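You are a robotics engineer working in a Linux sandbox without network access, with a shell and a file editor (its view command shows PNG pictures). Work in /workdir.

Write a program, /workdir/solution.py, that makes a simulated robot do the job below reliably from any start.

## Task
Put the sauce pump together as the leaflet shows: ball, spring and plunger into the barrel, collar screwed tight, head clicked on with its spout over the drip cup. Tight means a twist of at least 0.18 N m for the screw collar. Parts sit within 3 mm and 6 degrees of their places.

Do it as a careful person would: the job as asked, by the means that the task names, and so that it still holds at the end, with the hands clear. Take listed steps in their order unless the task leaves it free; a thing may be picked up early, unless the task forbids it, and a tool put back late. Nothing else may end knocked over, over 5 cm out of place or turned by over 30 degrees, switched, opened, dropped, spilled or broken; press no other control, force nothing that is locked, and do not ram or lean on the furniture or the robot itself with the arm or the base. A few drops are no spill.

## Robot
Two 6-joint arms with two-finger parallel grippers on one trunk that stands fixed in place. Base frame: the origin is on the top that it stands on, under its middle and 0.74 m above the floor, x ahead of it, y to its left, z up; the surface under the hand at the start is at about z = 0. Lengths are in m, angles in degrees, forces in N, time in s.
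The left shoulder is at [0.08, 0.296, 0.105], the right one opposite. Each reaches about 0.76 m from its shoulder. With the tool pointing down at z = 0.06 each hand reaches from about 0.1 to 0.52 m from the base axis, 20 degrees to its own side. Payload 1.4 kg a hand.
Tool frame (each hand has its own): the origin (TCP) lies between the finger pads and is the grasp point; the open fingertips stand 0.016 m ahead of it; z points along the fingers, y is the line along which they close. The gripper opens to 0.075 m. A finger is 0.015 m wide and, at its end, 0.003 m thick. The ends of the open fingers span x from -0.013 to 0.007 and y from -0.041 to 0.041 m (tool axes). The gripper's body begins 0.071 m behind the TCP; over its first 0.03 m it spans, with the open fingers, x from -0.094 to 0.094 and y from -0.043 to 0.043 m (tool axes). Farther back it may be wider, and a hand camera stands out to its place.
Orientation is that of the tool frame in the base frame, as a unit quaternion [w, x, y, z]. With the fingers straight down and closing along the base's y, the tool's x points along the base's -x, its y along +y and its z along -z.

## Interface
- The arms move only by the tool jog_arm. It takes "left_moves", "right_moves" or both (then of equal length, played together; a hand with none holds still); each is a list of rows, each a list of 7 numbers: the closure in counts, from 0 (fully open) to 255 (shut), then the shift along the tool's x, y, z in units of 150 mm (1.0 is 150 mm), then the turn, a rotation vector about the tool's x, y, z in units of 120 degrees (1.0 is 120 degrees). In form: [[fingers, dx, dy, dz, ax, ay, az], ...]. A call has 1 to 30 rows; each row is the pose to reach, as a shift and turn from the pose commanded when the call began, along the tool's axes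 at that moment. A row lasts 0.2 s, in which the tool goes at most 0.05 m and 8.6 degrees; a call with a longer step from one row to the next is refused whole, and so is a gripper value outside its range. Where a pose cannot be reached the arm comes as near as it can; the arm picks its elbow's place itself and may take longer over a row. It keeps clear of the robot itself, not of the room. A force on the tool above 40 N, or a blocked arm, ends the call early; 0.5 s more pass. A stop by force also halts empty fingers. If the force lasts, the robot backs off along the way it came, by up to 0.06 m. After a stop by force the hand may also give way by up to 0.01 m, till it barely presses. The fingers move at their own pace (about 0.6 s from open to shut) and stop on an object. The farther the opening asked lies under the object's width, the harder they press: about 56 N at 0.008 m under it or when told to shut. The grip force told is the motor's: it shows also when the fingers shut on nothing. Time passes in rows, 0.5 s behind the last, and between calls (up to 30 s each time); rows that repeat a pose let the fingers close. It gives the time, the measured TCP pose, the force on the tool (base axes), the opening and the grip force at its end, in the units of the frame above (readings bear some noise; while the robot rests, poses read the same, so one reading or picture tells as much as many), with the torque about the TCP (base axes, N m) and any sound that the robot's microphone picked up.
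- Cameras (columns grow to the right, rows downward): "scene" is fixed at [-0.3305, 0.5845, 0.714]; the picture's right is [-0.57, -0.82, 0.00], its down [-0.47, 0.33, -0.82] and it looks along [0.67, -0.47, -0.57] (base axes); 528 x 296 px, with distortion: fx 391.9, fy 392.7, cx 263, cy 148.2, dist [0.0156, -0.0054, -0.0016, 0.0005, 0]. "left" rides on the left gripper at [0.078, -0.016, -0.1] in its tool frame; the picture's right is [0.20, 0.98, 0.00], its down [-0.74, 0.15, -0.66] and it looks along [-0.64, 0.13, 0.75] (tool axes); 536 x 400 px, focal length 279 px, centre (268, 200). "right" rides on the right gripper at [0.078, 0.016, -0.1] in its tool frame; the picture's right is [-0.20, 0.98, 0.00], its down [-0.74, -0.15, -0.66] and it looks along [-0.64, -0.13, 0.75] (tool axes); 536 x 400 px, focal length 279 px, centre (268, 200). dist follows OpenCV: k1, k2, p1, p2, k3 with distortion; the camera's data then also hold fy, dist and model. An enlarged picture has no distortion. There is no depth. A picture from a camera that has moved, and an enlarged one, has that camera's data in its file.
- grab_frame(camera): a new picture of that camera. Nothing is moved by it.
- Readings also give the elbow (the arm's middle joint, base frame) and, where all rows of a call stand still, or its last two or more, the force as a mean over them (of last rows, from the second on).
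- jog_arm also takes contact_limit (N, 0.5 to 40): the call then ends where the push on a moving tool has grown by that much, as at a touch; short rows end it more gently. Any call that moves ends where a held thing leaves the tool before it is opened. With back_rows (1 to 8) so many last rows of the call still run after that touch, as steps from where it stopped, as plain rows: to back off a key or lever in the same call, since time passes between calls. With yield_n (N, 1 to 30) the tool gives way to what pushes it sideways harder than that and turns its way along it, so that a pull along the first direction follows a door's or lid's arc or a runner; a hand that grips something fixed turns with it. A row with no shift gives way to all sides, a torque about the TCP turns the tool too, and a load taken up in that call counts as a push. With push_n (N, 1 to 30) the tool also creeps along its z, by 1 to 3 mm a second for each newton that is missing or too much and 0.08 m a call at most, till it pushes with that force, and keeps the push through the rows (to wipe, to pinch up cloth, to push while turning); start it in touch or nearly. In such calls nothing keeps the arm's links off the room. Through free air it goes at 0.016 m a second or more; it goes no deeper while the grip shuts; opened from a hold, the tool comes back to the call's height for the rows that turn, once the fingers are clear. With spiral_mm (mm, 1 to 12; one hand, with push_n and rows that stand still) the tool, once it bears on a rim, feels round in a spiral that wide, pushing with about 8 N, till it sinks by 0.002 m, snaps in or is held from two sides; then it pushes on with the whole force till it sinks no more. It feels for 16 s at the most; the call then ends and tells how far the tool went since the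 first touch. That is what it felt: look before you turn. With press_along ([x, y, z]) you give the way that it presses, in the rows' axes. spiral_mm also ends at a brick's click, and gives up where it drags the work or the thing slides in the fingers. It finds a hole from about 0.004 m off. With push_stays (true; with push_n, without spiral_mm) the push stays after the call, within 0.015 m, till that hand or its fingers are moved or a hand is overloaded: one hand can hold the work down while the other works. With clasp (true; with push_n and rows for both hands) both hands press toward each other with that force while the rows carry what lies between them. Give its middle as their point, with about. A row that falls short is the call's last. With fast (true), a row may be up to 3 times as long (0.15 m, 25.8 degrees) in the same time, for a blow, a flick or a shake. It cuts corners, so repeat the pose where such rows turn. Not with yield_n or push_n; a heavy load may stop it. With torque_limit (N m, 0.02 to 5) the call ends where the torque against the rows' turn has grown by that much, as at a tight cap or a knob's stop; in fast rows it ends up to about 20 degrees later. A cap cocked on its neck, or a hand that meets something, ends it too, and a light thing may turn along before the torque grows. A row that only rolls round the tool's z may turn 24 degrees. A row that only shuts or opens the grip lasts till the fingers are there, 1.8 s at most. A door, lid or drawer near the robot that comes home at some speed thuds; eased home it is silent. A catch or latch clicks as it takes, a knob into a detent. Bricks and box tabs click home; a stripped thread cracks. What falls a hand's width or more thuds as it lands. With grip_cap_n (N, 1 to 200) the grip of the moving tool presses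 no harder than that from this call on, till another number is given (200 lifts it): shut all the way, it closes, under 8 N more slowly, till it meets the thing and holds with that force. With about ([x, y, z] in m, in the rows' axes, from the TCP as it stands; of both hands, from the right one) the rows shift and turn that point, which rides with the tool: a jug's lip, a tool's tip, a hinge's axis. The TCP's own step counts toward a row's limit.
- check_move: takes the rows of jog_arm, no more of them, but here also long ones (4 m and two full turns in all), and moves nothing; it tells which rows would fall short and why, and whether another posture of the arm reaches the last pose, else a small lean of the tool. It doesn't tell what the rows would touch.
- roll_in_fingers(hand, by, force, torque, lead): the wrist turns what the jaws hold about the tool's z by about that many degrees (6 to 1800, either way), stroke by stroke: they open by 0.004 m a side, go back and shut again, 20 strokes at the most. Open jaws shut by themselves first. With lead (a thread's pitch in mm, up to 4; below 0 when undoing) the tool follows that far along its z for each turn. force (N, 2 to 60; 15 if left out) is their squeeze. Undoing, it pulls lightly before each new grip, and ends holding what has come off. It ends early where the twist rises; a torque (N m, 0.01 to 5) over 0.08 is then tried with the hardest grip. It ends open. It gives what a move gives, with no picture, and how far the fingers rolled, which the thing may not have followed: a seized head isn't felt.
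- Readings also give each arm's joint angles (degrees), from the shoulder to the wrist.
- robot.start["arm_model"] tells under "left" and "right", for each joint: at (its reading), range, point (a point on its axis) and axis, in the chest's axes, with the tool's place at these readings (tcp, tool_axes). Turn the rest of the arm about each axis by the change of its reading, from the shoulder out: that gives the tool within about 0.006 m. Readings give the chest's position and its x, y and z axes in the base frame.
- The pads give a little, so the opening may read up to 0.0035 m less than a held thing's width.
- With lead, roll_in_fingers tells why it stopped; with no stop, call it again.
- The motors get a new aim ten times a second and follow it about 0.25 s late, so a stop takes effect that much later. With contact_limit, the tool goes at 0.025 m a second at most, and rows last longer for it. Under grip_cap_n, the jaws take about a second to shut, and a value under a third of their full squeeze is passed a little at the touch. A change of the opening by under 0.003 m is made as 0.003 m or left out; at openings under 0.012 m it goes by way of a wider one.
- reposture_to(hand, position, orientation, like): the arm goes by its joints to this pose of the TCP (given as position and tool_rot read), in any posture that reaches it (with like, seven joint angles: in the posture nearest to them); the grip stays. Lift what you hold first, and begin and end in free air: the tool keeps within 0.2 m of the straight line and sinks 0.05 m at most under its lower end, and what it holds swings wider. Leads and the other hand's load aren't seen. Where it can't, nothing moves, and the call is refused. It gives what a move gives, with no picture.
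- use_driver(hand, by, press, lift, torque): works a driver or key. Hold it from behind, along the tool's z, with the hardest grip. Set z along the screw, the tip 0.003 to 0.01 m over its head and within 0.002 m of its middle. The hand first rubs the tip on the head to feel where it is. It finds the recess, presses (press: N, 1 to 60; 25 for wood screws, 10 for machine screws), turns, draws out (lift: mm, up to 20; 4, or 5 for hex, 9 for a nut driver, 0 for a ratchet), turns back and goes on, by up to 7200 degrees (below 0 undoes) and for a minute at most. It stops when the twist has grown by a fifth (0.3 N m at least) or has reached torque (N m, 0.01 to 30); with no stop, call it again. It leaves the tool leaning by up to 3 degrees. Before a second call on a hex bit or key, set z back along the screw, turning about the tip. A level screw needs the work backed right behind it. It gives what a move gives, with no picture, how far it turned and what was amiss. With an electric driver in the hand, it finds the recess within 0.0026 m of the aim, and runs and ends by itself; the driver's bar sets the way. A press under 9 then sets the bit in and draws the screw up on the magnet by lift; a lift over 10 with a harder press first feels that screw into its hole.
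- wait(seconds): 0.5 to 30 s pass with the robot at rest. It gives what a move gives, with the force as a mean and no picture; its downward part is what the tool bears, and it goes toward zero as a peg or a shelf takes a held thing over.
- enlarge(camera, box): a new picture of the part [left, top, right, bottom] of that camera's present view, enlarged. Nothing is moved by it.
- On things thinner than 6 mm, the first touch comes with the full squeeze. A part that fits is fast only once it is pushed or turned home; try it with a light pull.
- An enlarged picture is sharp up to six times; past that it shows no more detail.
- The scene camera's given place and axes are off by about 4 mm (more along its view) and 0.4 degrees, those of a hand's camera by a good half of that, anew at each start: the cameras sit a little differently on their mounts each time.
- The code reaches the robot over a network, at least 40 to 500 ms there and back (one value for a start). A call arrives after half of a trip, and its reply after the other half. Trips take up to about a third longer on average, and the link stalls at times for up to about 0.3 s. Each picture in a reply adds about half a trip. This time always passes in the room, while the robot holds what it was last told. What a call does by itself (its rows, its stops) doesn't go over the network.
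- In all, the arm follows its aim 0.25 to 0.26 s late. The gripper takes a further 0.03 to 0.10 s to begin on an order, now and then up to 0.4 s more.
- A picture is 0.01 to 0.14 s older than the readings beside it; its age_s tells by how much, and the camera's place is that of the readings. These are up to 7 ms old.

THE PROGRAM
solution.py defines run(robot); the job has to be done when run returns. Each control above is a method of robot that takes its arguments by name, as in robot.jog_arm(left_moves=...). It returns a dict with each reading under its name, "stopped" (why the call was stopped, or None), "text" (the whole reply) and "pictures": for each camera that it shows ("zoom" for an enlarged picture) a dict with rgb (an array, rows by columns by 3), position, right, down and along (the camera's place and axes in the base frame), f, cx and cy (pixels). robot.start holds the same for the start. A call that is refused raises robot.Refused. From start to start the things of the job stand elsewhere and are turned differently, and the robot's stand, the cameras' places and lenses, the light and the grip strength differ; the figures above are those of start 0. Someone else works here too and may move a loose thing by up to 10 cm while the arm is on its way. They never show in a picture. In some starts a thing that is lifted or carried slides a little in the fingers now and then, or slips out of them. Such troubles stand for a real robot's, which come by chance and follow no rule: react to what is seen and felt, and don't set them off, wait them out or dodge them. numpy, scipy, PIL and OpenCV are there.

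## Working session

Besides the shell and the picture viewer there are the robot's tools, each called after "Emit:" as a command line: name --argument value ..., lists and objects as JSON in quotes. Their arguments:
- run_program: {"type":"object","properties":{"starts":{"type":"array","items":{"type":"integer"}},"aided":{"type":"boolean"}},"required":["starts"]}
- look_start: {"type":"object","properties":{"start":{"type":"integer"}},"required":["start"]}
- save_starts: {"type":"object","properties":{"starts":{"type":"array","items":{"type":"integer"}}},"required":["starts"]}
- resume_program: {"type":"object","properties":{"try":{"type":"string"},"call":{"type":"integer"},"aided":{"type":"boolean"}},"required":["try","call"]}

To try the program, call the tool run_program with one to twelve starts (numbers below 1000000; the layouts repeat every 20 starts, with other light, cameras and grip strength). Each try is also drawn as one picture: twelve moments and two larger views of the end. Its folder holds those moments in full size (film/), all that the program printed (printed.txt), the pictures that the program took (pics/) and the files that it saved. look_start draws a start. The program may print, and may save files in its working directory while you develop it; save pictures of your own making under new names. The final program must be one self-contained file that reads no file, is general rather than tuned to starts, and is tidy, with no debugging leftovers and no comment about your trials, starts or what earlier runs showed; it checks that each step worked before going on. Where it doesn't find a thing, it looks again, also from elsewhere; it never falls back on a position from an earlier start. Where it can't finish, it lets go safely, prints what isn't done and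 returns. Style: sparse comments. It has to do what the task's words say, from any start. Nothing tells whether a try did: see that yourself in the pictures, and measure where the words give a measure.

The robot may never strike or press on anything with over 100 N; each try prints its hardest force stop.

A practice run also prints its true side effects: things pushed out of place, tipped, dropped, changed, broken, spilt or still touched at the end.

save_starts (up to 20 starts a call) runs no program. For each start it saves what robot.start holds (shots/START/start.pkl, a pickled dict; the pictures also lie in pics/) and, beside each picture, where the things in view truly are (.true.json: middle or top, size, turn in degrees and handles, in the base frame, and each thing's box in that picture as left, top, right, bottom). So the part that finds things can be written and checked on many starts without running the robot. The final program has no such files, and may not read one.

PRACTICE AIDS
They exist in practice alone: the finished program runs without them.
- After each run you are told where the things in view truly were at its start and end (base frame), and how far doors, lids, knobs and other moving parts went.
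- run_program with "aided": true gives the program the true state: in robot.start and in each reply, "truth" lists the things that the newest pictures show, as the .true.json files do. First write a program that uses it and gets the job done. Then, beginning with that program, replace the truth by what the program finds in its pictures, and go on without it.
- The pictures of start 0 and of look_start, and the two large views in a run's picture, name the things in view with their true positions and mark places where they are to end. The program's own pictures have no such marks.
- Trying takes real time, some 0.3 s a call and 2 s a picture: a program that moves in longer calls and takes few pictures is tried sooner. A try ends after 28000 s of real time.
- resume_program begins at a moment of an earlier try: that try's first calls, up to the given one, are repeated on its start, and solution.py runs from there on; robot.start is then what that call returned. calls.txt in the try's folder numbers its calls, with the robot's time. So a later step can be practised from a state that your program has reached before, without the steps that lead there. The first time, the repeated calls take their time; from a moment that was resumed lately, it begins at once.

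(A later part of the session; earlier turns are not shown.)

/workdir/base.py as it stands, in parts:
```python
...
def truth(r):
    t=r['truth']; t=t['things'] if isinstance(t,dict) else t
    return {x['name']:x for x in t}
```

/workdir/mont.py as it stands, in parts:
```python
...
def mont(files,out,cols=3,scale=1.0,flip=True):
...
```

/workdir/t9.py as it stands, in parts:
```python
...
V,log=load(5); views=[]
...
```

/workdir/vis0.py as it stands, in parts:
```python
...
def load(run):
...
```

```bash
cd /workdir && cat vis0.py && cat t12.py && cat e3.py && cat mont.py
```

```text
from kin import *
import cv2, pickle, glob, json
np.set_printoptions(precision=2,suppress=True,linewidth=170)
def apply(T,P): return P@T[:3,:3].T+T[:3,3]
def twist(d): return pose(rot(d[3:]),d[:3])
def untwist(T): return np.r_[T[:3,3],Rot.from_matrix(T[:3,:3]).as_rotvec()]
class Shape:
    def __init__(s): s.rings=[]; s.walls=[]; s.lines=[]; s.solids=[]; s.balls=[]
    def ring(s,r,z,c=(0,0)): s.rings.append((r,np.array([*c,z]))); return s
    def cyl(s,r,z0,z1,c=(0,0),solid=True):
        s.ring(r,z0,c).ring(r,z1,c); s.walls.append((r,z0,z1,np.array(c,float)))
        if solid: s.solids.append(('cyl',r,z0,z1,np.array(c,float)))
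        return s
    def rect(s,x0,x1,y0,y1,z):
        p=[(x0,y0,z),(x1,y0,z),(x1,y1,z),(x0,y1,z)]
        s.lines+=[(np.array(p[i]),np.array(p[i-1])) for i in range(4)]; return s
    def box(s,x0,x1,y0,y1,z0,z1,solid=True,foot=True):
        s.rect(x0,x1,y0,y1,z1)
        if foot: s.rect(x0,x1,y0,y1,z0)
        s.lines+=[(np.array([x,y,z0]),np.array([x,y,z1])) for x in(x0,x1) for y in(y0,y1)]
        if solid: s.solids.append(('box',np.array([x0,y0,z0]),np.array([x1,y1,z1])))
        return s
    def edges(s,eye,step):
        P=[];D=[]
        def seg(a,b):
            n=max(1,int(np.linalg.norm(b-a)/step)); P.append(a+np.outer((np.arange(n)+.5)/n,b-a)); D.append(np.tile(unit(b-a),(n,1)))
        for r,c in s.rings:
            a=np.linspace(0,2*np.pi,max(12,int(6.3*r/step)),endpoint=False)
            P.append(c+r*np.c_[np.cos(a),np.sin(a),0*a]); D.append(np.c_[-np.sin(a),np.cos(a),0*a])
        for r,z0,z1,c in s.walls:
            v=eye[:2]-c; d=np.linalg.norm(v)
            if d>r:
                for a in np.arctan2(v[1],v[0])+np.array([1,-1])*np.arccos(r/d):
                    p=c+r*np.array([np.cos(a),np.sin(a)]); seg(np.r_[p,z0],np.r_[p,z1])
        for a,b in s.lines: seg(a,b)
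        return np.vstack(P),np.vstack(D)
    def hides(s,eye,P,m=-.0003):
        out=np.zeros(len(P),bool); V=P-eye; V[np.abs(V)<1e-9]=1e-9
        for b in s.solids:
            if b[0]=='box':
                t=np.stack([(b[1]-m-eye)/V,(b[2]+m-eye)/V]); t0=t.min(0).max(1); t1=t.max(0).min(1)
            else:
                _,r,z0,z1,c=b; e=eye[:2]-c; A=(V[:,:2]**2).sum(1); B=V[:,:2]@e; d=B*B-A*(e@e-(r+m)**2); q=np.sqrt(np.maximum(d,0))
                t=np.stack([(z0-m-eye[2])/V[:,2],(z1+m-eye[2])/V[:,2]])
                t0=np.maximum((-B-q)/A,t.min(0)); t1=np.minimum((-B+q)/A,t.max(0))
            out|=(t0<t1)&(t0<1)&(t1>0)
        return out
class View:
    def __init__(s,pic,hand=None,reply=None):
        s.rgb=pic['rgb']; s.f=pic['f']; s.c=np.array([pic['cx'],pic['cy']])-.5; s.hand=hand
        s.T0=pose(Rot.from_matrix(np.c_[pic['right'],pic['down'],pic['along']]).as_matrix(),pic['position']); s.T=s.T0.copy()
        s.img=cv2.GaussianBlur(np.log(s.rgb.astype(np.float32)+25),(0,0),.7); s.reply=reply
    def project(s,P):
        C=apply(inv(s.T),np.atleast_2d(P)); return s.c+s.f*C[:,:2]/np.maximum(C[:,2:],1e-3)
    def ray(s,u): return s.T[:3,:3]@np.r_[(np.array(u)-s.c)/s.f,1]
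    def onplane(s,u,z): d=s.ray(u); return s.T[:3,3]+d*(z-s.T[2,3])/d[2]
def load(run):
    run=glob.glob(f'runs/{run:03d}*')[0]; log=pickle.load(open(run+'/log.pkl','rb')); V={}; last=None
    calls=[l.split()[0] for l in open(run+'/calls.txt')]
    files=sorted(glob.glob(run+'/pics/*.png')); k=0
    pics=[(i,n,a,r) for i,(n,a,r) in enumerate(log)]
    byid={}
    for f in files: byid.setdefault(int(f.split('/')[-1][:3]),[]).append(f)
    ids=sorted(byid); j=0
    for i,(n,a,r) in enumerate(log):
        if 'left_position' in r: last=r
        if r['pictures']:
            for c,p in r['pictures'].items():
                f=[x for x in byid[ids[j]] if x.endswith(c+'.png')][0]
                p=dict(p,rgb=cv2.imread(f)[...,::-1].copy()); cam=a.get('camera',c)
                v=View(p,cam,last); v.truth={t['name']:t for t in r.get('truth',[])} ; v.zoom=c=='zoom'; v.pic=p
                V[ids[j] if i else cam]=v
            j+=1
    return V,log
def samples(v,name,W,step_px=5):
    sh,T=W[name]; eye=v.T[:3,3]; d=max(.05,np.linalg.norm(eye-T[:3,3]))
    P,D=sh.edges(apply(inv(T),eye),step_px*d/v.f); P=apply(T,P); D=D@T[:3,:3].T
    u=v.project(P); H,Wd=v.rgb.shape[:2]
    ok=(u[:,0]>3)&(u[:,1]>3)&(u[:,0]<Wd-4)&(u[:,1]<H-4)&((P-eye)@v.T[:3,2]>.03)
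    P,D=P[ok],D[ok]; ok=np.ones(len(P),bool)
    for n,(s2,T2) in W.items():
        I=inv(T2); ok&=~s2.hides(apply(I,eye),apply(I,P),-.0003 if n==name else -.0001)
    if hasattr(v,'mask'):
        u=v.project(P).round().astype(int); ok&=~v.mask[u[:,1],u[:,0]]
    return P[ok],D[ok]
def normals(v,P,D):
    u=v.project(P); t=v.project(P+1e-4*D)-u; t/=np.linalg.norm(t,axis=1)[:,None]+1e-12; n=np.c_[-t[:,1],t[:,0]]
    C=apply(inv(v.T),P); G=v.f/C[:,2:]*np.c_[n,-(n*C[:,:2]).sum(1)/C[:,2]]@v.T[:3,:3].T
    return u,n,G
def profiles(v,u,n,L):
    d=np.arange(-L-1,L+2); S=0
    for k in(-1.2,0,1.2):
        X=(u[:,None]+d[None,:,None]*n[:,None]+k*np.c_[n[:,1],-n[:,0]][:,None]).astype(np.float32)
        S=S+cv2.remap(v.img,X[...,0],X[...,1],cv2.INTER_LINEAR,borderMode=cv2.BORDER_REPLICATE)/3
    g=S[:,2:]-S[:,:-2]; m=g.mean(2,keepdims=True)
    return np.sqrt(m[...,0]**2+4*((g-m)**2).sum(2))
def peaks(E,sig):
    L=E.shape[1]//2; d=np.arange(-L+1,L); m=E[:,1:-1]; pk=(m>=E[:,:-2])&(m>=E[:,2:])
    sc=pk*(m/(m+.08))*np.exp(-.5*(d/sig)**2); i=sc.argmax(1); k=np.arange(len(E))
    a,b,c=E[k,i],E[k,i+1],E[k,i+2]
    return d[i]+np.clip(.5*(a-c)/np.minimum(a-2*b+c,-1e-6),-.5,.5),(b*b/(b*b+.06**2))*(sc[k,i]>0)
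def draw(v,W,scale=2,names=None):
    im=cv2.resize(v.rgb[...,::-1],None,fx=scale,fy=scale,interpolation=cv2.INTER_CUBIC)
    for n in names or W:
        P,D=samples(v,n,W,4)
        if len(P):
            for u in (v.project(P)+.5)*scale-.5: cv2.circle(im,(int(u[0]*8),int(u[1]*8)),5,(0,255,0),-1,cv2.LINE_AA,3)
    return im[::-1,::-1].copy() if v.hand!='scene' else im
def from_truth(t,zc):
    return pose(rz(rad(t['yaw'])),np.array(t['centre'])-[0,0,zc])
from scipy.ndimage import maximum_filter1d, gaussian_filter1d
def rough_mask(v):
    m=np.zeros((400,536),np.uint8)
    poly=np.array([(62,0),(78,58),(22,115),(100,175),(178,258),(194,258),(188,200),(160,72),(262,60),(270,90),(318,86),(324,195),(334,232),(350,232),(378,178),(446,110),(474,45),(420,18),(420,0)])
    if v.hand=='left': poly[:,0]=535-poly[:,0]
    cv2.fillPoly(m,[poly],1); v.mask=cv2.dilate(m,np.ones((7,7)))[::-1,::-1]>0
def search(E,J,sig,rng,n=3000,rounds=6):
    L=E.shape[1]//2; S0=E/(E+.1); mu=np.zeros(len(sig)); C=np.diag(np.array(sig)**2); k=np.arange(len(E))
    for it in range(rounds):
        X=rng.multivariate_normal(mu,C,n); X[0]=mu; d=X@J.T
        w=max(1,np.median(d.std(0))/3); S=gaussian_filter1d(maximum_filter1d(S0,int(w)*2+1,axis=1),w/2,axis=1)
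        sc=S[k,np.clip(np.rint(d).astype(int)+L,0,2*L)].sum(1)-1.*((X/sig)**2).sum(1)
        el=X[np.argsort(-sc)[:n//40]]; mu=el.mean(0); C=np.cov(el.T)*1.3+1e-12*np.eye(len(sig))
    return mu
def fit_cam(v,W,names,coarse=True):
    rng=np.random.default_rng(0)
    for L in ([45,25] if coarse else [])+[6,4,3,2,2]:
        S=[samples(v,n,W) for n in names]; P=np.vstack([s[0] for s in S]); D=np.vstack([s[1] for s in S])
        if len(P)<30: return None
        u,n,G=normals(v,P,D); c=v.T[:3,3]+.12*v.T[:3,2]; J=-np.c_[G,np.cross(P-c,G)]; sig=np.array([.006]*3+[.04]*3)
        if L>10: d=search(profiles(v,u,n,L),J,sig*L/45,rng)
        else:
            r,w=peaks(profiles(v,u,n,3*L),L)
            d=np.zeros(6)
            for i in range(5):
                ww=w/(1+((r-J@d)/(L/4))**2); H=(J.T*ww)@J+np.diag(1/sig**2); d=np.linalg.solve(H,(J.T*ww)@r)
        v.T=pose(None,c)@twist(d)@pose(None,-c)@v.T
    return len(P),(w*(np.abs(r)<1)).mean(),np.sqrt(np.diag(inv(H)))
FINGER=np.array([(7.7,23,-60),(7.7,22.7,-53.2),(7.9,6.3,-14.4),(7.8,1.4,12.9),(2.5,-.4,13.8),(-3.3,-.7,12.5),(-15.8,-.7,-1.5),(-30,0,-17.7),(-47.5,1,-37.7),(-70,1,-60)])/1000
def hand_mask(v,mount,margin=3):
    a=v.reply; h=v.hand; q=a[h+'_tool_rot']; T=pose(Rot.from_quat([*q[1:],q[0]]).as_matrix(),a[h+'_position']); w=a[h+'_gripper_width']/2
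    keep=v.T; v.T=pose(None,mount)@inv(T)@v.T0; m=np.zeros(v.rgb.shape[:2],np.uint8)
    for sg in(1,-1): cv2.fillPoly(m,[v.project((FINGER+[0,w,0])*[1,sg,1]).round().astype(np.int32)],1)
    for lo,hi in(((-.08,-.045,-.11),(.008,.045,-.069)),((-.03,-w-.026,-.069),(.008,-w+.037,-.06)),((-.08,w-.0,-.069),(.0,w+.026,-.06))):
        P=np.array([(x,y,z) for x in(lo[0],hi[0]) for y in(lo[1],hi[1]) for z in(lo[2],hi[2])])
        cv2.fillConvexPoly(m,cv2.convexHull(v.project(P).round().astype(np.int32)),1)
    k=int(margin*v.f/279)*2+1; v.mask=cv2.dilate(m,np.ones((k,k)))>0; v.T=keep
from vis0 import *
import sys
C=pickle.load(open('v/cal13.pkl','rb'))
def design(h,q,c):
    ch=chain(h,q); ax=[2,1,1,1,2,0]; T=ch[-1]
    J=np.array([np.r_[np.cross(ch[i][:3,ax[i]],c-ch[i][:3,3]),ch[i][:3,ax[i]]] for i in range(6)]).T
    masses=[(1,.8*0+1.4,apply(ch[1],np.array([0,0,.13]))),(2,1.0,apply(ch[2],np.array([.12,0,.05]))),(3,.45,apply(ch[3],np.array([.06,0,0]))),(4,.4,apply(ch[4],np.array([.03,0,0]))),(5,.7,apply(ch[5],np.array([.08,0,0])))]
    tau=np.array([sum(np.cross(p-ch[i][:3,3],[0,0,-9.81*m])@ch[i][:3,ax[i]] for k,m,p in masses if k>=i) for i in range(6)])
    R=T[:3,:3]; tool=np.array([np.r_[R[:,i],0,0,0] for i in range(3)]+[np.r_[np.cross(R[:,i],c-T[:3,3]),R[:,i]] for i in range(3)]).T
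    base=np.array([np.r_[e,0,0,0] for e in np.eye(3)]+[np.r_[np.cross(e,c-BASE[h]),e] for e in np.eye(3)]).T
    return dict(off=(J,[.01]*6),tool=(tool,[.003]*3+[.04]*3),flex=((J*tau)[:,1:5],[.003,.003,.01,.01]),base=(base,[.002]*3+[.005]*3),gain=(J*(q-rad([0,0,0,80,0,0])),[.01]*6)),tau
for h in('left','right'):
  for use in(['tool'],['tool','off'],['tool','off','flex'],['tool','off','flex','base'],['tool','off','flex','gain']):
    A=[];Y=[];Wt=[];K=[];TT=[]
    for key,hand,a,T0,T,H in C:
        if hand!=h: continue
        q=joints(h,a[h+'_joint angles']); D,tau=design(h,q,T0[:3,3]); cov=inv(H)*3
        if np.sqrt(np.trace(cov[:3,:3]))>.0012: continue
        A.append(np.hstack([D[u][0] for u in use])); sg=np.concatenate([D[u][1] for u in use]); K.append((key,np.degrees(q).round())); TT.append(apply(inv(T0),fk(h,q)[:3,3])@T0[:3,:3].T)
        Y.append(np.r_[T[:3,3]-T0[:3,3],Rot.from_matrix(T[:3,:3]@T0[:3,:3].T).as_rotvec()]); Wt.append(inv(cov+np.diag(np.array([.0003]*3+[.001]*3)**2)))
    th=np.linalg.solve(sum(a.T@w@a for a,w in zip(A,Wt))+np.diag(1/sg**2),sum(a.T@w@y for a,w,y in zip(A,Wt,Y)))
    R=np.array([y-a@th for a,y in zip(A,Y)]); R[:,:3]+=np.cross(R[:,3:],np.array(TT)); R*=[1000,1000,1000,57,57,57]
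    print(h,use,len(R),np.sqrt((R**2).mean(0)))
    if use[-1]=='flex':
        print(th[:3]*1000,np.degrees(th[3:]))
        for k,r in zip(K,R): print('    ',k,r)
SURVEY=[(0,.30,.19,0,10),(28,.31,.19,0,10),(52,.31,.19,0,10),(68,.17,.167,0,3),(32,.17,.167,0,3),(-20,.17,.167,0,3),(10,.24,.2,45,28)]
def run(robot):
    robot=Log(robot); L=Arm(robot,'left'); R=Arm(robot,'right')
    try:
        for A in (L,R):
            A.line(pose(grip(0,rad(13)),(*A.T[:2,3],.19)))
        for A,s in ((L,-1),(R,1)):
            for phi,r,z,az,tilt in SURVEY:
                T=pose(grip(s*rad(phi+az),rad(tilt)),(*(BASE[A.hand][:2]+r*np.array([np.cos(rad(phi)),s*np.sin(rad(phi))])),z))
                q0=A.q; q1=ik(A.hand,T); n=int(np.degrees(np.abs(q1-q0).max())/6)+2
                rr=A.play([fk(A.hand,q0+(q1-q0)*i/n) for i in range(1,n+1)]); print(rr['stopped'],A.err(T),np.degrees(margin(A.hand,T)).round(1)); A.grab()
    finally: robot.save()
import sys,cv2,glob,numpy as np
def mont(files,out,cols=3,scale=1.0,flip=True):
    ims=[]
    for f in files:
        im=cv2.imread(f) if isinstance(f,str) else f
        if flip and im.shape[0]==400: im=im[::-1,::-1].copy()
        c=np.zeros((max(400,im.shape[0]),max(536,im.shape[1]),3),np.uint8); c[:im.shape[0],:im.shape[1]]=im
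        if isinstance(f,str): cv2.putText(c,f.split('/')[-1][:-4],(5,18),0,.6,(0,255,255),2)
        ims.append(c)
    while len(ims)%cols: ims.append(np.zeros_like(ims[0]))
    M=np.vstack([np.hstack(ims[i:i+cols]) for i in range(0,len(ims),cols)])
    cv2.imwrite(out,cv2.resize(M,None,fx=scale,fy=scale,interpolation=cv2.INTER_AREA if scale<1 else cv2.INTER_CUBIC))
if __name__=='__main__':
    run=glob.glob('runs/'+sys.argv[1]+'*')[0]; cols=int(sys.argv[2]); sc=float(sys.argv[3])
    fs=[]
    for a in sys.argv[4:]:
        fs+=sorted(glob.glob(f'{run}/pics/{int(a):03d}_*.png')) if a.isdigit() else sorted(glob.glob(f'{run}/{a}'))
    mont(fs,'v/a.png',cols,sc)
```

```bash
cd /workdir && ls runs runs/006_start0 runs/006_start0/pics && cat v/truth.txt | head -60 && python3 mont.py 006_start0 4 0.75 'pics/*left.png' 'pics/*right.png'
```

```text
runs:
002_start1
003_start10
004_start13
005_start13
006_start0
006_start1
006_start2
006_start3
006_start4
006_start5
006_start6
006_start7
006_start8
006_start9

runs/006_start0:
calls.txt
film
film.png
log.pkl
pics
printed.txt
solution.py

runs/006_start0/pics:
000_left.json
000_left.png
000_right.json
000_right.png
000_scene.json
000_scene.png
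004_left.json
004_left.png
007_left.json
007_left.png
009_left.json
009_left.png
011_left.json
011_left.png
014_left.json
014_left.png
016_left.json
016_left.png
019_left.json
019_left.png
021_right.json
021_right.png
023_right.json
023_right.png
026_right.json
026_right.png
028_right.json
028_right.png
030_right.json
030_right.png
033_right.json
033_right.png
035_right.json
035_right.png
== 0 [-0.3305  0.5845  0.714 ] 391.9 (296, 528, 3) [0.3832, 0.2222, 0.1394] [0.3973, -0.2951, 0.119] 279.4 [-0.0003, 0.0002, 0.105]
    sauce pump jar       [0.219, 0.043, 0.054] [0.125, 0.2, 0.108] -82.0 0 [0.0, 0.108]
    square pump lid      [0.259, 0.253, 0.026] [0.114, 0.114, 0.034] -89.0 0 [0.009, 0.043]
    pump barrel          [0.416, 0.245, 0.069] [0.039, 0.037, 0.119] -85.0 0 [0.009, 0.128]
    valve ball           [0.395, -0.14, 0.027] [0.014, 0.014, 0.014] -90.0 0 [0.02, 0.034]
    pump spring          [0.428, -0.012, 0.011] [0.023, 0.022, 0.06] -10.0 90 [-0.003, 0.025]
    pump plunger         [0.366, 0.298, 0.078] [0.023, 0.023, 0.113] -89.0 0 [0.021, 0.134]
    portion ring         [0.413, -0.224, 0.015] [0.026, 0.025, 0.012] -140.0 0 [0.009, 0.021]
    drip cup             [0.243, -0.1, 0.024] [0.052, 0.049, 0.03] -90.0 0 [0.009, 0.039]
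    screw collar         [0.32, -0.098, 0.027] [0.053, 0.05, 0.036] -90.0 0 [0.009, 0.045]
    spout head           [0.259, -0.214, 0.016] [0.038, 0.127, 0.028] 140.0 2 [0.0, 0.033]
    left pump board      [0.307, 0.254, 0.02] [0.17, 0.23, 0.039] -89.0 0 [0.0, 0.039]
    sauce pump leaflet   [0.567, 0.309, 0.133] [0.42, 0.193, 0.265] -88.0 0 [0.0, 0.265]
    right pump board     [0.315, -0.14, 0.016] [0.17, 0.23, 0.031] -90.0 0 [0.0, 0.031]
    napkin               [0.399, -0.529, 0.021] None None None None
== 1 [-0.4168 -0.7395  0.8852] 391.9 (296, 528, 3) [0.3955, 0.2955, 0.113] [0.3977, -0.295, 0.1191] 279.4 [-0.0001, -0.0001, 0.1049]
    sauce pump jar       [0.28, -0.059, 0.054] [0.125, 0.2, 0.108] -97.0 0 [0.0, 0.108]
    square pump lid      [0.195, 0.163, 0.026] [0.114, 0.114, 0.034] -9.0 0 [0.009, 0.043]
    pump barrel          [0.41, 0.295, 0.017] [0.039, 0.037, 0.119] -171.0 88 [-0.01, 0.043]
    valve ball           [0.395, -0.25, 0.027] [0.014, 0.014, 0.014] -95.0 0 [0.02, 0.034]
    pump spring          [0.462, -0.239, 0.011] [0.023, 0.022, 0.06] 80.0 90 [-0.003, 0.025]
    pump plunger         [0.36, 0.182, 0.078] [0.023, 0.023, 0.113] -89.0 0 [0.021, 0.134]
    portion ring         [0.422, -0.337, 0.012] [0.026, 0.025, 0.012] 6.0 35 [-0.003, 0.027]
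    drip cup             [0.197, -0.185, 0.022] [0.052, 0.049, 0.03] -175.0 24 [-0.004, 0.048]
    screw collar         [0.312, -0.22, 0.027] [0.053, 0.05, 0.036] 90.0 0 [0.009, 0.045]
    spout head           [0.287, -0.286, 0.022] [0.038, 0.127, 0.028] -95.0 3 [0.004, 0.039]
    right pump board     [0.315, -0.243, 0.016] [0.17, 0.23, 0.031] -95.0 0 [0.0, 0.031]
    left pump board      [0.3, 0.139, 0.02] [0.17, 0.23, 0.039] -89.0 0 [0.0, 0.039]
    sauce pump leaflet   [0.585, 0.181, 0.133] [0.42, 0.193, 0.265] -93.0 0 [0.0, 0.265]
    napkin               [0.399, -0.629, 0.021] None None None None
== 2 [-0.0869  0.0079  0.6344] 189.5 (296, 528, 3) [0.3868, 0.2211, 0.1307] [0.3983, -0.295, 0.119] 279.4 [-0.0002, -0.0001, 0.105]
    sauce pump jar       [0.285, 0.071, 0.054] [0.125, 0.2, 0.108] -90.0 0 [0.0, 0.108]
    square pump lid      [0.222, 0.23, 0.026] [0.114, 0.114, 0.034] -40.0 0 [0.009, 0.043]
    pump barrel          [0.423, 0.273, 0.069] [0.039, 0.037, 0.119] -81.0 0 [0.009, 0.128]
    valve ball           [0.395, -0.14, 0.027] [0.014, 0.014, 0.014] -90.0 0 [0.02, 0.034]
    pump spring          [0.399, -0.177, 0.039] [0.023, 0.022, 0.06] 73.0 0 [0.009, 0.069]
    pump plunger         [0.375, 0.282, 0.078] [0.023, 0.023, 0.113] -90.0 0 [0.021, 0.134]
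    portion ring         [0.217, -0.154, 0.015] [0.026, 0.025, 0.012] -81.0 0 [0.009, 0.021]
    drip cup             [0.392, -0.048, 0.022] [0.052, 0.049, 0.03] 179.0 25 [-0.002, 0.047]
    screw collar         [0.32, -0.098, 0.027] [0.053, 0.05, 0.036] -90.0 0 [0.009, 0.045]
    spout head           [0.293, -0.212, 0.016] [0.038, 0.127, 0.028] -150.0 2 [0.0, 0.033]
    left pump board      [0.315, 0.24, 0.02] [0.17, 0.23, 0.039] -90.0 0 [0.0, 0.039]
    right pump board     [0.315, -0.14, 0.016] [0.17, 0.23, 0.031] -90.0 0 [0.0, 0.031]
    sauce pump leaflet   [0.583, 0.328, 0.133] [0.42, 0.193, 0.265] -91.0 0 [0.0, 0.265]
    napkin               [0.399, -0.529, 0.021] None None None None
== 3 [-0.1843 -0.5451  0.7252] 391.9 (296, 528, 3) [0.3971, 0.2952, 0.1138] [0.3953, -0.2952, 0.1206] 279.4 [0.0, -0.0, 0.105]
    sauce pump jar       [0.28, -0.057, 0.054] [0.125, 0.2, 0.108] -97.0 0 [0.0, 0.108]
    square pump lid      [0.221, 0.124, 0.026] [0.114, 0.114, 0.034] 150.0 0 [0.009, 0.043]
    pump barrel          [0.375, 0.098, 0.071] [0.039, 0.037, 0.119] -90.0 0 [0.011, 0.13]
    valve ball           [0.395, -0.24, 0.027] [0.014, 0.014, 0.014] -90.0 0 [0.02, 0.034]
    pump spring          [0.413, -0.107, 0.011] [0.023, 0.022, 0.06] 1.0 90 [0.0, 0.022]
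    pump plunger         [0.375, 0.182, 0.078] [0.023, 0.023, 0.113] -90.0 0 [0.021, 0.134]
    portion ring         [0.433, -0.326, 0.011] [0.026, 0.025, 0.012] 116.0 29 [-0.002, 0.025]
    screw collar         [0.32, -0.198, 0.027] [0.053, 0.05, 0.036] -90.0 0 [0.009, 0.045]
    spout head           [0.29, -0.285, 0.022] [0.038, 0.127, 0.028] -90.0 3 [0.004, 0.039]
    right pump board     [0.315, -0.24, 0.016] [0.17, 0.23, 0.031] -90.0 0 [0.0, 0.031]
    left pump board      [0.315, 0.14, 0.02] [0.17, 0.23, 0.039] -90.0 0 [0.0, 0.039]
    sauce pump leaflet   [0.596, 0.196, 0.133] [0.42, 0.193, 0.265] -91.0 0 [0.0, 0.265]
    napkin               [0.399, -0.629, 0.021] None None None None
== 4 [-0.0072  0.4712  0.9606] 391.9 (296, 528, 3) [0.3986, 0.2949, 0.1146] [0.3967, -0.295, 0.1194] 279.4 [0.0001, 0.0001, 0.105]
```

View /workdir/v/a.png

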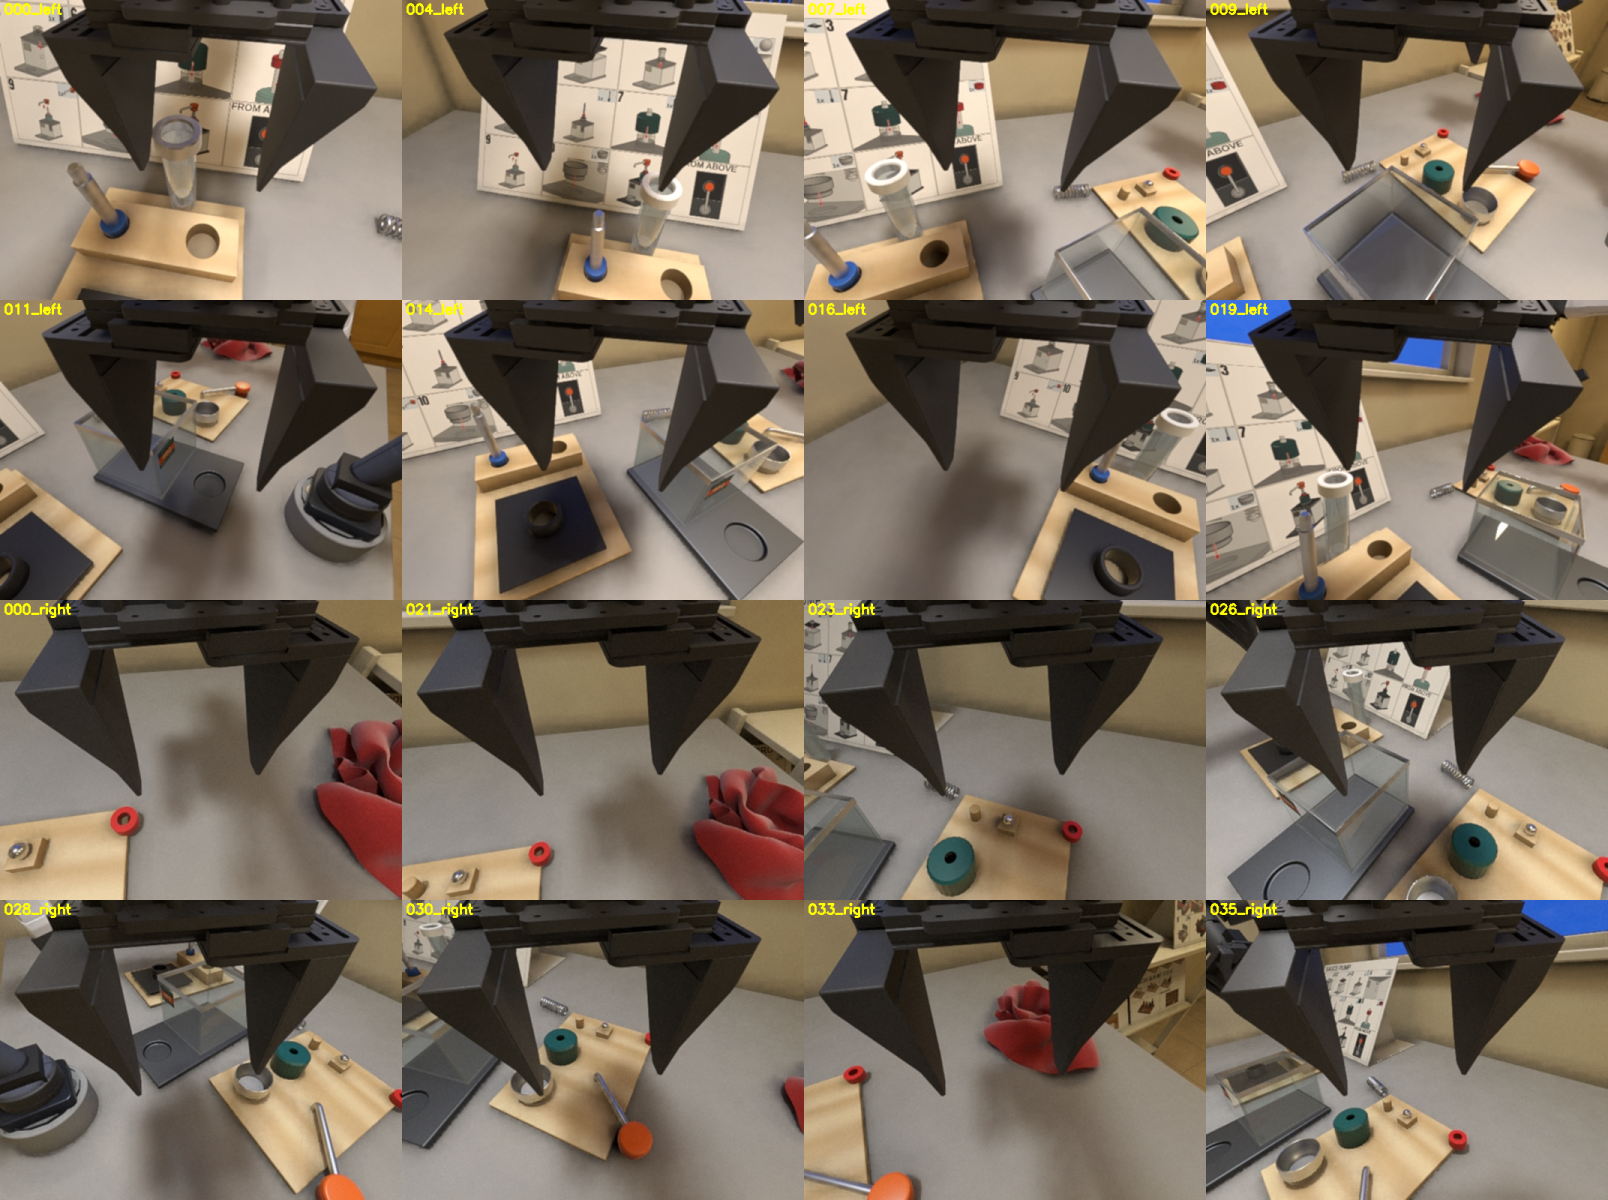

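```bash
cd /workdir && python3 - <<'E'
import glob,mont
fs=[]
for k in range(1,10):
    L=sorted(glob.glob(f'runs/006_start{k}/pics/*left.png')); R=sorted(glob.glob(f'runs/006_start{k}/pics/*right.png'))
    fs+=[L[3],L[5],R[3],R[5]]
mont.mont(fs,'v/a.png',6,0.55)
E
python3 - <<'E'
import re
cur=None;rows={}
for l in open('/workdir/v/truth.txt'):
    if l.startswith('=='): cur=int(l.split()[1]); rows[cur]={}; continue
    m=re.match(r'\s+(.*?)\s+\[(.*?)\] (\[.*?\]|None) (\S+) (\S+)',l)
    n=m[1].split()[-1] if 'board' not in m[1] else m[1][0]+'b'
    c=[int(round(float(x)*1000)) for x in m[2].split(',')]
    rows[cur][n]=f"{c[0]},{c[1]},{c[2]}/{m[4].replace('.0','')}/{m[5]}"
for k,r in rows.items(): print(k,' '.join(f"{n}:{r.get(n,'-')}" for n in ['jar','lb','rb','lid','barrel','spring','collar','ring','head','cup']))
E
```

```text
0 jar:219,43,54/-82/0 lb:307,254,20/-89/0 rb:315,-140,16/-90/0 lid:259,253,26/-89/0 barrel:416,245,69/-85/0 spring:428,-12,11/-10/90 collar:320,-98,27/-90/0 ring:413,-224,15/-140/0 head:259,-214,16/140/2 cup:243,-100,24/-90/0
1 jar:280,-59,54/-97/0 lb:300,139,20/-89/0 rb:315,-243,16/-95/0 lid:195,163,26/-9/0 barrel:410,295,17/-171/88 spring:462,-239,11/80/90 collar:312,-220,27/90/0 ring:422,-337,12/6/35 head:287,-286,22/-95/3 cup:197,-185,22/-175/24
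2 jar:285,71,54/-90/0 lb:315,240,20/-90/0 rb:315,-140,16/-90/0 lid:222,230,26/-40/0 barrel:423,273,69/-81/0 spring:399,-177,39/73/0 collar:320,-98,27/-90/0 ring:217,-154,15/-81/0 head:293,-212,16/-150/2 cup:392,-48,22/179/25
3 jar:280,-57,54/-97/0 lb:315,140,20/-90/0 rb:315,-240,16/-90/0 lid:221,124,26/150/0 barrel:375,98,71/-90/0 spring:413,-107,11/1/90 collar:320,-198,27/-90/0 ring:433,-326,11/116/29 head:290,-285,22/-90/3 cup:-
4 jar:242,-48,54/-89/0 lb:315,140,20/-90/0 rb:318,-237,16/-96/0 lid:189,174,25/82/8 barrel:319,113,69/-157/0 spring:464,-399,11/-93/90 collar:370,-182,27/-40/0 ring:437,-181,15/-27/0 head:288,-279,22/-96/3 cup:250,-190,24/-96/0
5 jar:207,50,54/-95/0 lb:316,239,20/-93/0 rb:315,-140,16/-90/0 lid:197,212,26/-110/8 barrel:355,387,17/173/88 spring:- collar:331,-165,27/-8/0 ring:408,-233,12/75/30 head:- cup:191,-86,22/-19/23
6 jar:304,16,54/-91/0 lb:293,189,20/-92/0 rb:319,-207,16/-90/0 lid:252,227,26/-98/0 barrel:392,337,17/-4/88 spring:440,-91,30/168/0 collar:324,-165,27/-90/0 ring:388,-267,15/-166/0 head:294,-252,22/-90/3 cup:247,-167,24/-90/0
7 jar:214,-12,54/87/0 lb:273,190,20/-92/0 rb:265,-190,16/-90/0 lid:188,138,25/-12/6 barrel:331,145,71/-92/0 spring:391,-287,30/175/0 collar:270,-148,27/-90/0 ring:319,-285,11/126/25 head:240,-235,22/-90/3 cup:177,-154,24/116/0
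8 jar:319,-59,54/-93/0 lb:315,140,20/-90/0 rb:315,-240,16/-90/0 lid:196,108,25/146/6 barrel:401,290,17/10/88 spring:415,-187,39/134/0 collar:320,-198,27/-90/0 ring:426,-318,15/1/1 head:293,-311,16/142/2 cup:243,-200,24/-90/0
9 jar:269,49,54/-91/0 lb:263,233,20/-92/0 rb:265,-140,16/-90/0 lid:189,212,26/-162/0 barrel:365,210,69/-161/0 spring:346,-189,39/-13/0 collar:270,-98,27/-90/0 ring:386,-126,12/159/34 head:266,-210,16/148/2 cup:175,-90,24/76/0
10 jar:289,132,54/-90/0 lb:265,340,20/-90/0 rb:263,-41,16/-89/0 lid:189,379,26/-170/0 barrel:360,226,61/-86/21 spring:366,11,39/-93/0 collar:285,4,27/-175/0 ring:142,-86,12/112/32 head:239,-86,22/-89/3 cup:140,-14,22/32/24
11 jar:317,22,54/-92/0 lb:315,190,20/-90/0 rb:328,-199,16/-92/0 lid:229,184,26/-84/0 barrel:417,162,69/-108/0 spring:370,-161,39/164/0 collar:342,-283,27/46/0 ring:430,-273,15/14/0 head:228,-263,13/50/3 cup:-
12 jar:255,0,54/-90/0 lb:265,190,20/-90/0 rb:265,-190,16/-90/0 lid:191,157,26/150/0 barrel:325,148,71/-90/0 spring:393,-101,30/-52/0 collar:312,-132,27/30/0 ring:376,-267,15/65/0 head:226,-260,16/-155/2 cup:156,-129,24/-155/0
13 jar:308,53,54/-89/0 lb:316,242,20/-89/0 rb:315,-140,16/-90/0 lid:225,214,26/46/0 barrel:377,202,71/-89/0 spring:295,-132,39/-116/0 collar:406,-234,25/48/17 ring:437,-137,12/-93/33 head:290,-185,22/-90/3 cup:243,-100,24/-90/0
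14 jar:280,48,54/100/0 lb:311,245,20/-84/0 rb:315,-140,16/-90/0 lid:247,280,26/-36/0 barrel:408,310,69/99/0 spring:469,-124,11/94/90 collar:308,-111,27/-68/0 ring:373,-83,15/-108/0 head:290,-185,22/-90/3 cup:222,-102,24/93/0
15 jar:253,103,54/93/0 lb:314,282,20/-92/0 rb:315,-90,16/-90/0 lid:236,311,26/28/0 barrel:292,428,17/-166/88 spring:413,-54,39/-13/0 collar:322,-36,27/83/0 ring:198,-3,11/60/28 head:290,-135,22/-90/3 cup:218,-70,24/-10/0
16 jar:276,95,54/-91/0 lb:258,296,20/-89/0 rb:265,-90,16/-90/0 lid:210,269,26/-133/0 barrel:371,186,62/111/22 spring:294,-188,30/77/0 collar:273,-33,27/-175/0 ring:370,-146,15/-116/0 head:240,-135,22/-90/3 cup:193,-50,24/-90/0
17 jar:236,44,54/-94/0 lb:268,239,20/-92/0 rb:265,-140,16/-90/0 lid:207,215,26/97/0 barrel:327,195,71/-92/0 spring:425,-45,11/94/90 collar:289,-96,27/-98/0 ring:393,-222,6/-33/0 head:240,-185,22/-90/3 cup:166,-115,24/-169/0
18 jar:250,140,54/-83/0 lb:266,340,20/-90/0 rb:265,-40,16/-90/0 lid:187,345,26/171/0 barrel:325,298,71/-92/0 spring:- collar:270,2,27/-90/0 ring:366,-138,6/-120/0 head:240,-85,22/-90/3 cup:190,9,24/6/0
19 jar:263,68,54/-92/0 lb:257,256,20/-83/0 rb:265,-140,16/-90/0 lid:222,263,26/92/0 barrel:364,256,69/-158/0 spring:352,-42,30/-111/0 collar:270,-98,27/-90/0 ring:307,-233,12/-90/29 head:240,-185,22/-90/3 cup:139,-55,21/-88/20
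```

View /workdir/v/a.png

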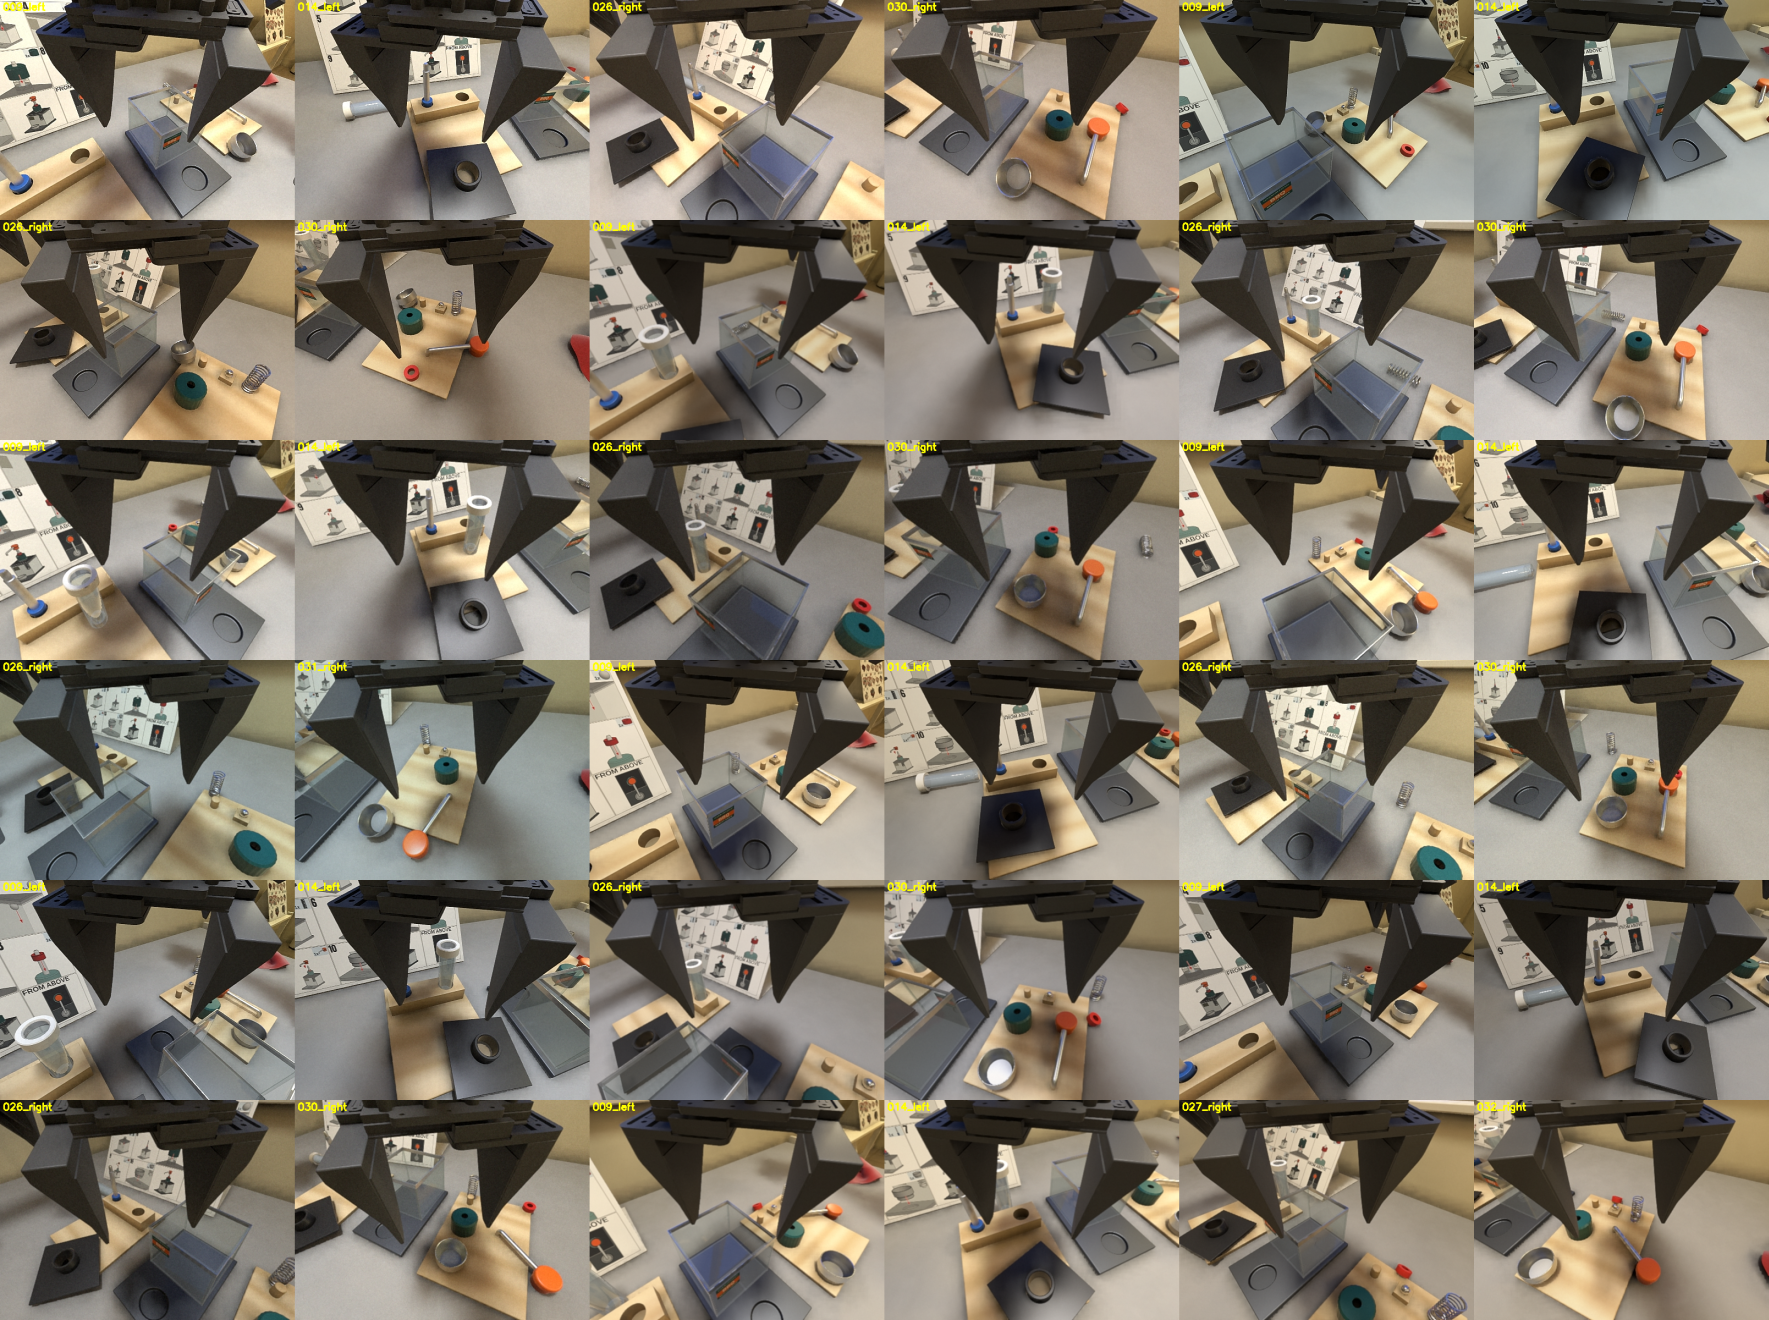

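```bash
cd /workdir && sed -i 's/; print(rr\[.stopped.\].*round(1)); A.grab()/; A.grab()/' e3.py && cat kin.py base.py e3.py > solution.py && tail -4 solution.py && cat t9.py && python3 -c "
import pickle
l=pickle.load(open('runs/006_start0/log.pkl','rb'))
for i,(n,a,r) in enumerate(l[:8]): print(i,n,list(r.keys()) if i in(4,5,6) else '')
print(l[0][2]['truth'][0])
"; head -12 runs/006_start0/calls.txt | cut -c1-200
```

```text
                T=pose(grip(s*rad(phi+az),rad(tilt)),(*(BASE[A.hand][:2]+r*np.array([np.cos(rad(phi)),s*np.sin(rad(phi))])),z))
                q0=A.q; q1=ik(A.hand,T); n=int(np.degrees(np.abs(q1-q0).max())/6)+2
                rr=A.play([fk(A.hand,q0+(q1-q0)*i/n) for i in range(1,n+1)]); A.grab()
    finally: robot.save()
from vis0 import *
from scipy.optimize import least_squares
V,log=load(5); views=[]
def prep(v,h,a,g):
    q=a[h+'_tool_rot']; T=pose(Rot.from_quat([*q[1:],q[0]]).as_matrix(),a[h+'_position']); v.T=inv(T)@v.T0; v.T0=v.T.copy(); v.w=a[h+'_gripper_width']/2; v.g=g; views.append(v)
for k in (4,5,6,9,11,12,13,15): prep(V[k],'right',V[k].reply,0)
g=0
for s in range(20):
    d=pickle.load(open(f'shots/{s}/start.pkl','rb')); g+=1; prep(View(d['pictures']['right'],'right'),'right',d,g)
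    g+=1; prep(View(d['pictures']['left'],'left'),'left',d,g)
X0=np.array([(6,25.5,-52),(6,7.5,-11),(7,1.8,13),(2,0,14.8),(-5,0,14.5),(-19,0,1),(-32,0,-16),(-48,0,-38)])/1000
segs=[(0,1),(1,2),(3,4),(4,5),(5,6),(6,7)]; X=X0.copy(); t=np.zeros((g+1,3)); t[0]=[.002,-.0013,0]
for it,L in enumerate([8,8,6,5,4,3,2,2,1.5,1.5]):
    rows=[];R=[];Wt=[]
    for v in views:
        v.T=pose(None,t[v.g])@v.T0
        for sg in(1,-1):
            for a,b in segs:
                n=max(2,int(np.linalg.norm(X[a]-X[b])/.002)); s_=(np.arange(n)+.5)/n; m=np.array([1,sg,1])
                P=(X[a]+np.outer(s_,X[b]-X[a])+[0,v.w,0])*m; D=np.tile(unit(X[b]-X[a])*m,(n,1))
                u,nn,G=normals(v,P,D); ok=(u>4).all(1)&(u<[531,395]).all(1)
                if not ok.any() or (v.w<.02 and a>2) : continue
                z=v.f/279; r,w=peaks(profiles(v,u,nn,int(3*L*z)),L*z); J=np.zeros((n,24+3*(g+1)))
                J[:,3*a:3*a+3]=G*m*(1-s_)[:,None]; J[:,3*b:3*b+3]=G*m*s_[:,None]; J[:,24+3*v.g:27+3*v.g]=-G
                rows.append(J[ok]); R.append(r[ok]); Wt.append(w[ok])
    J=np.vstack(rows); r=np.concatenate(R); w=np.concatenate(Wt)
    sx=np.full((8,3),.002); sx[3:,1]=6e-4; sig=np.r_[sx.ravel(),np.full(3*g+3,.0005)]; cur=np.r_[(X-X0).ravel(),t.ravel()]; d=np.zeros(len(sig))
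    for i in range(4):
        ww=w/(1+((r-J@d)/(L/4))**2); d=np.linalg.solve((J.T*ww)@J+np.diag(1/sig**2),(J.T*ww)@r-cur/sig**2)
    X+=d[:24].reshape(8,3); t+=d[24:].reshape(-1,3)
    print(L,np.median(np.abs(r)),(np.abs(r)<.5).mean())
print(X*1000); print(t[:9]*1000); print(t.mean(0)*1000,t.std(0)*1000)
ims=[]
for v in (views[1],views[2],views[0],views[9]):
    im=v.rgb[...,::-1].copy()
    for sg in(1,-1):
        u=v.project((X+[0,v.w,0])*[1,sg,1]); cv2.polylines(im,[(u*8).astype(np.int32)],False,(0,255,0),1,cv2.LINE_AA,3)
    ims.append(im[::-1,::-1][:300])
cv2.imwrite('v/a.png',np.vstack([np.hstack(ims[:2]),np.hstack(ims[2:])]))
0 start 
1 jog_arm 
2 jog_arm 
3 jog_arm 
4 grab_frame ['stopped', 'text', 'taken', 'truth', 'pictures']
5 jog_arm ['stopped', 'text', 'time', 'left_position', 'left_tool_rot', 'left_wrist_force', 'left_torque', 'left_gripper_width', 'left_grip_force', 'left_joint angles', 'left_elbow', 'right_position', 'right_tool_rot', 'right_wrist_force', 'right_torque', 'right_gripper_width', 'right_grip_force', 'right_joint angles', 'right_elbow', "left joints allow a turn about the tool's z of", 'chest position', 'chest axes', 'truth', 'pictures']
6 grab_frame ['stopped', 'text', 'taken', 'truth', 'pictures']
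7 jog_arm 
{'name': 'sauce pump jar', 'centre': [0.219, 0.043, 0.054], 'size': [0.125, 0.2, 0.108], 'yaw': -82.0, 'tilt': 0, 'foot_top_z': [0.0, 0.108]}
1 1.2 s jog_arm
2 2.5 s jog_arm
3 4.1 s jog_arm
4 4.2 s grab_frame
5 6.3 s jog_arm
6 6.5 s grab_frame
7 8.5 s jog_arm
8 8.7 s grab_frame
9 10.7 s jog_arm
10 10.9 s grab_frame
11 13.3 s jog_arm
12 13.6 s grab_frame
```

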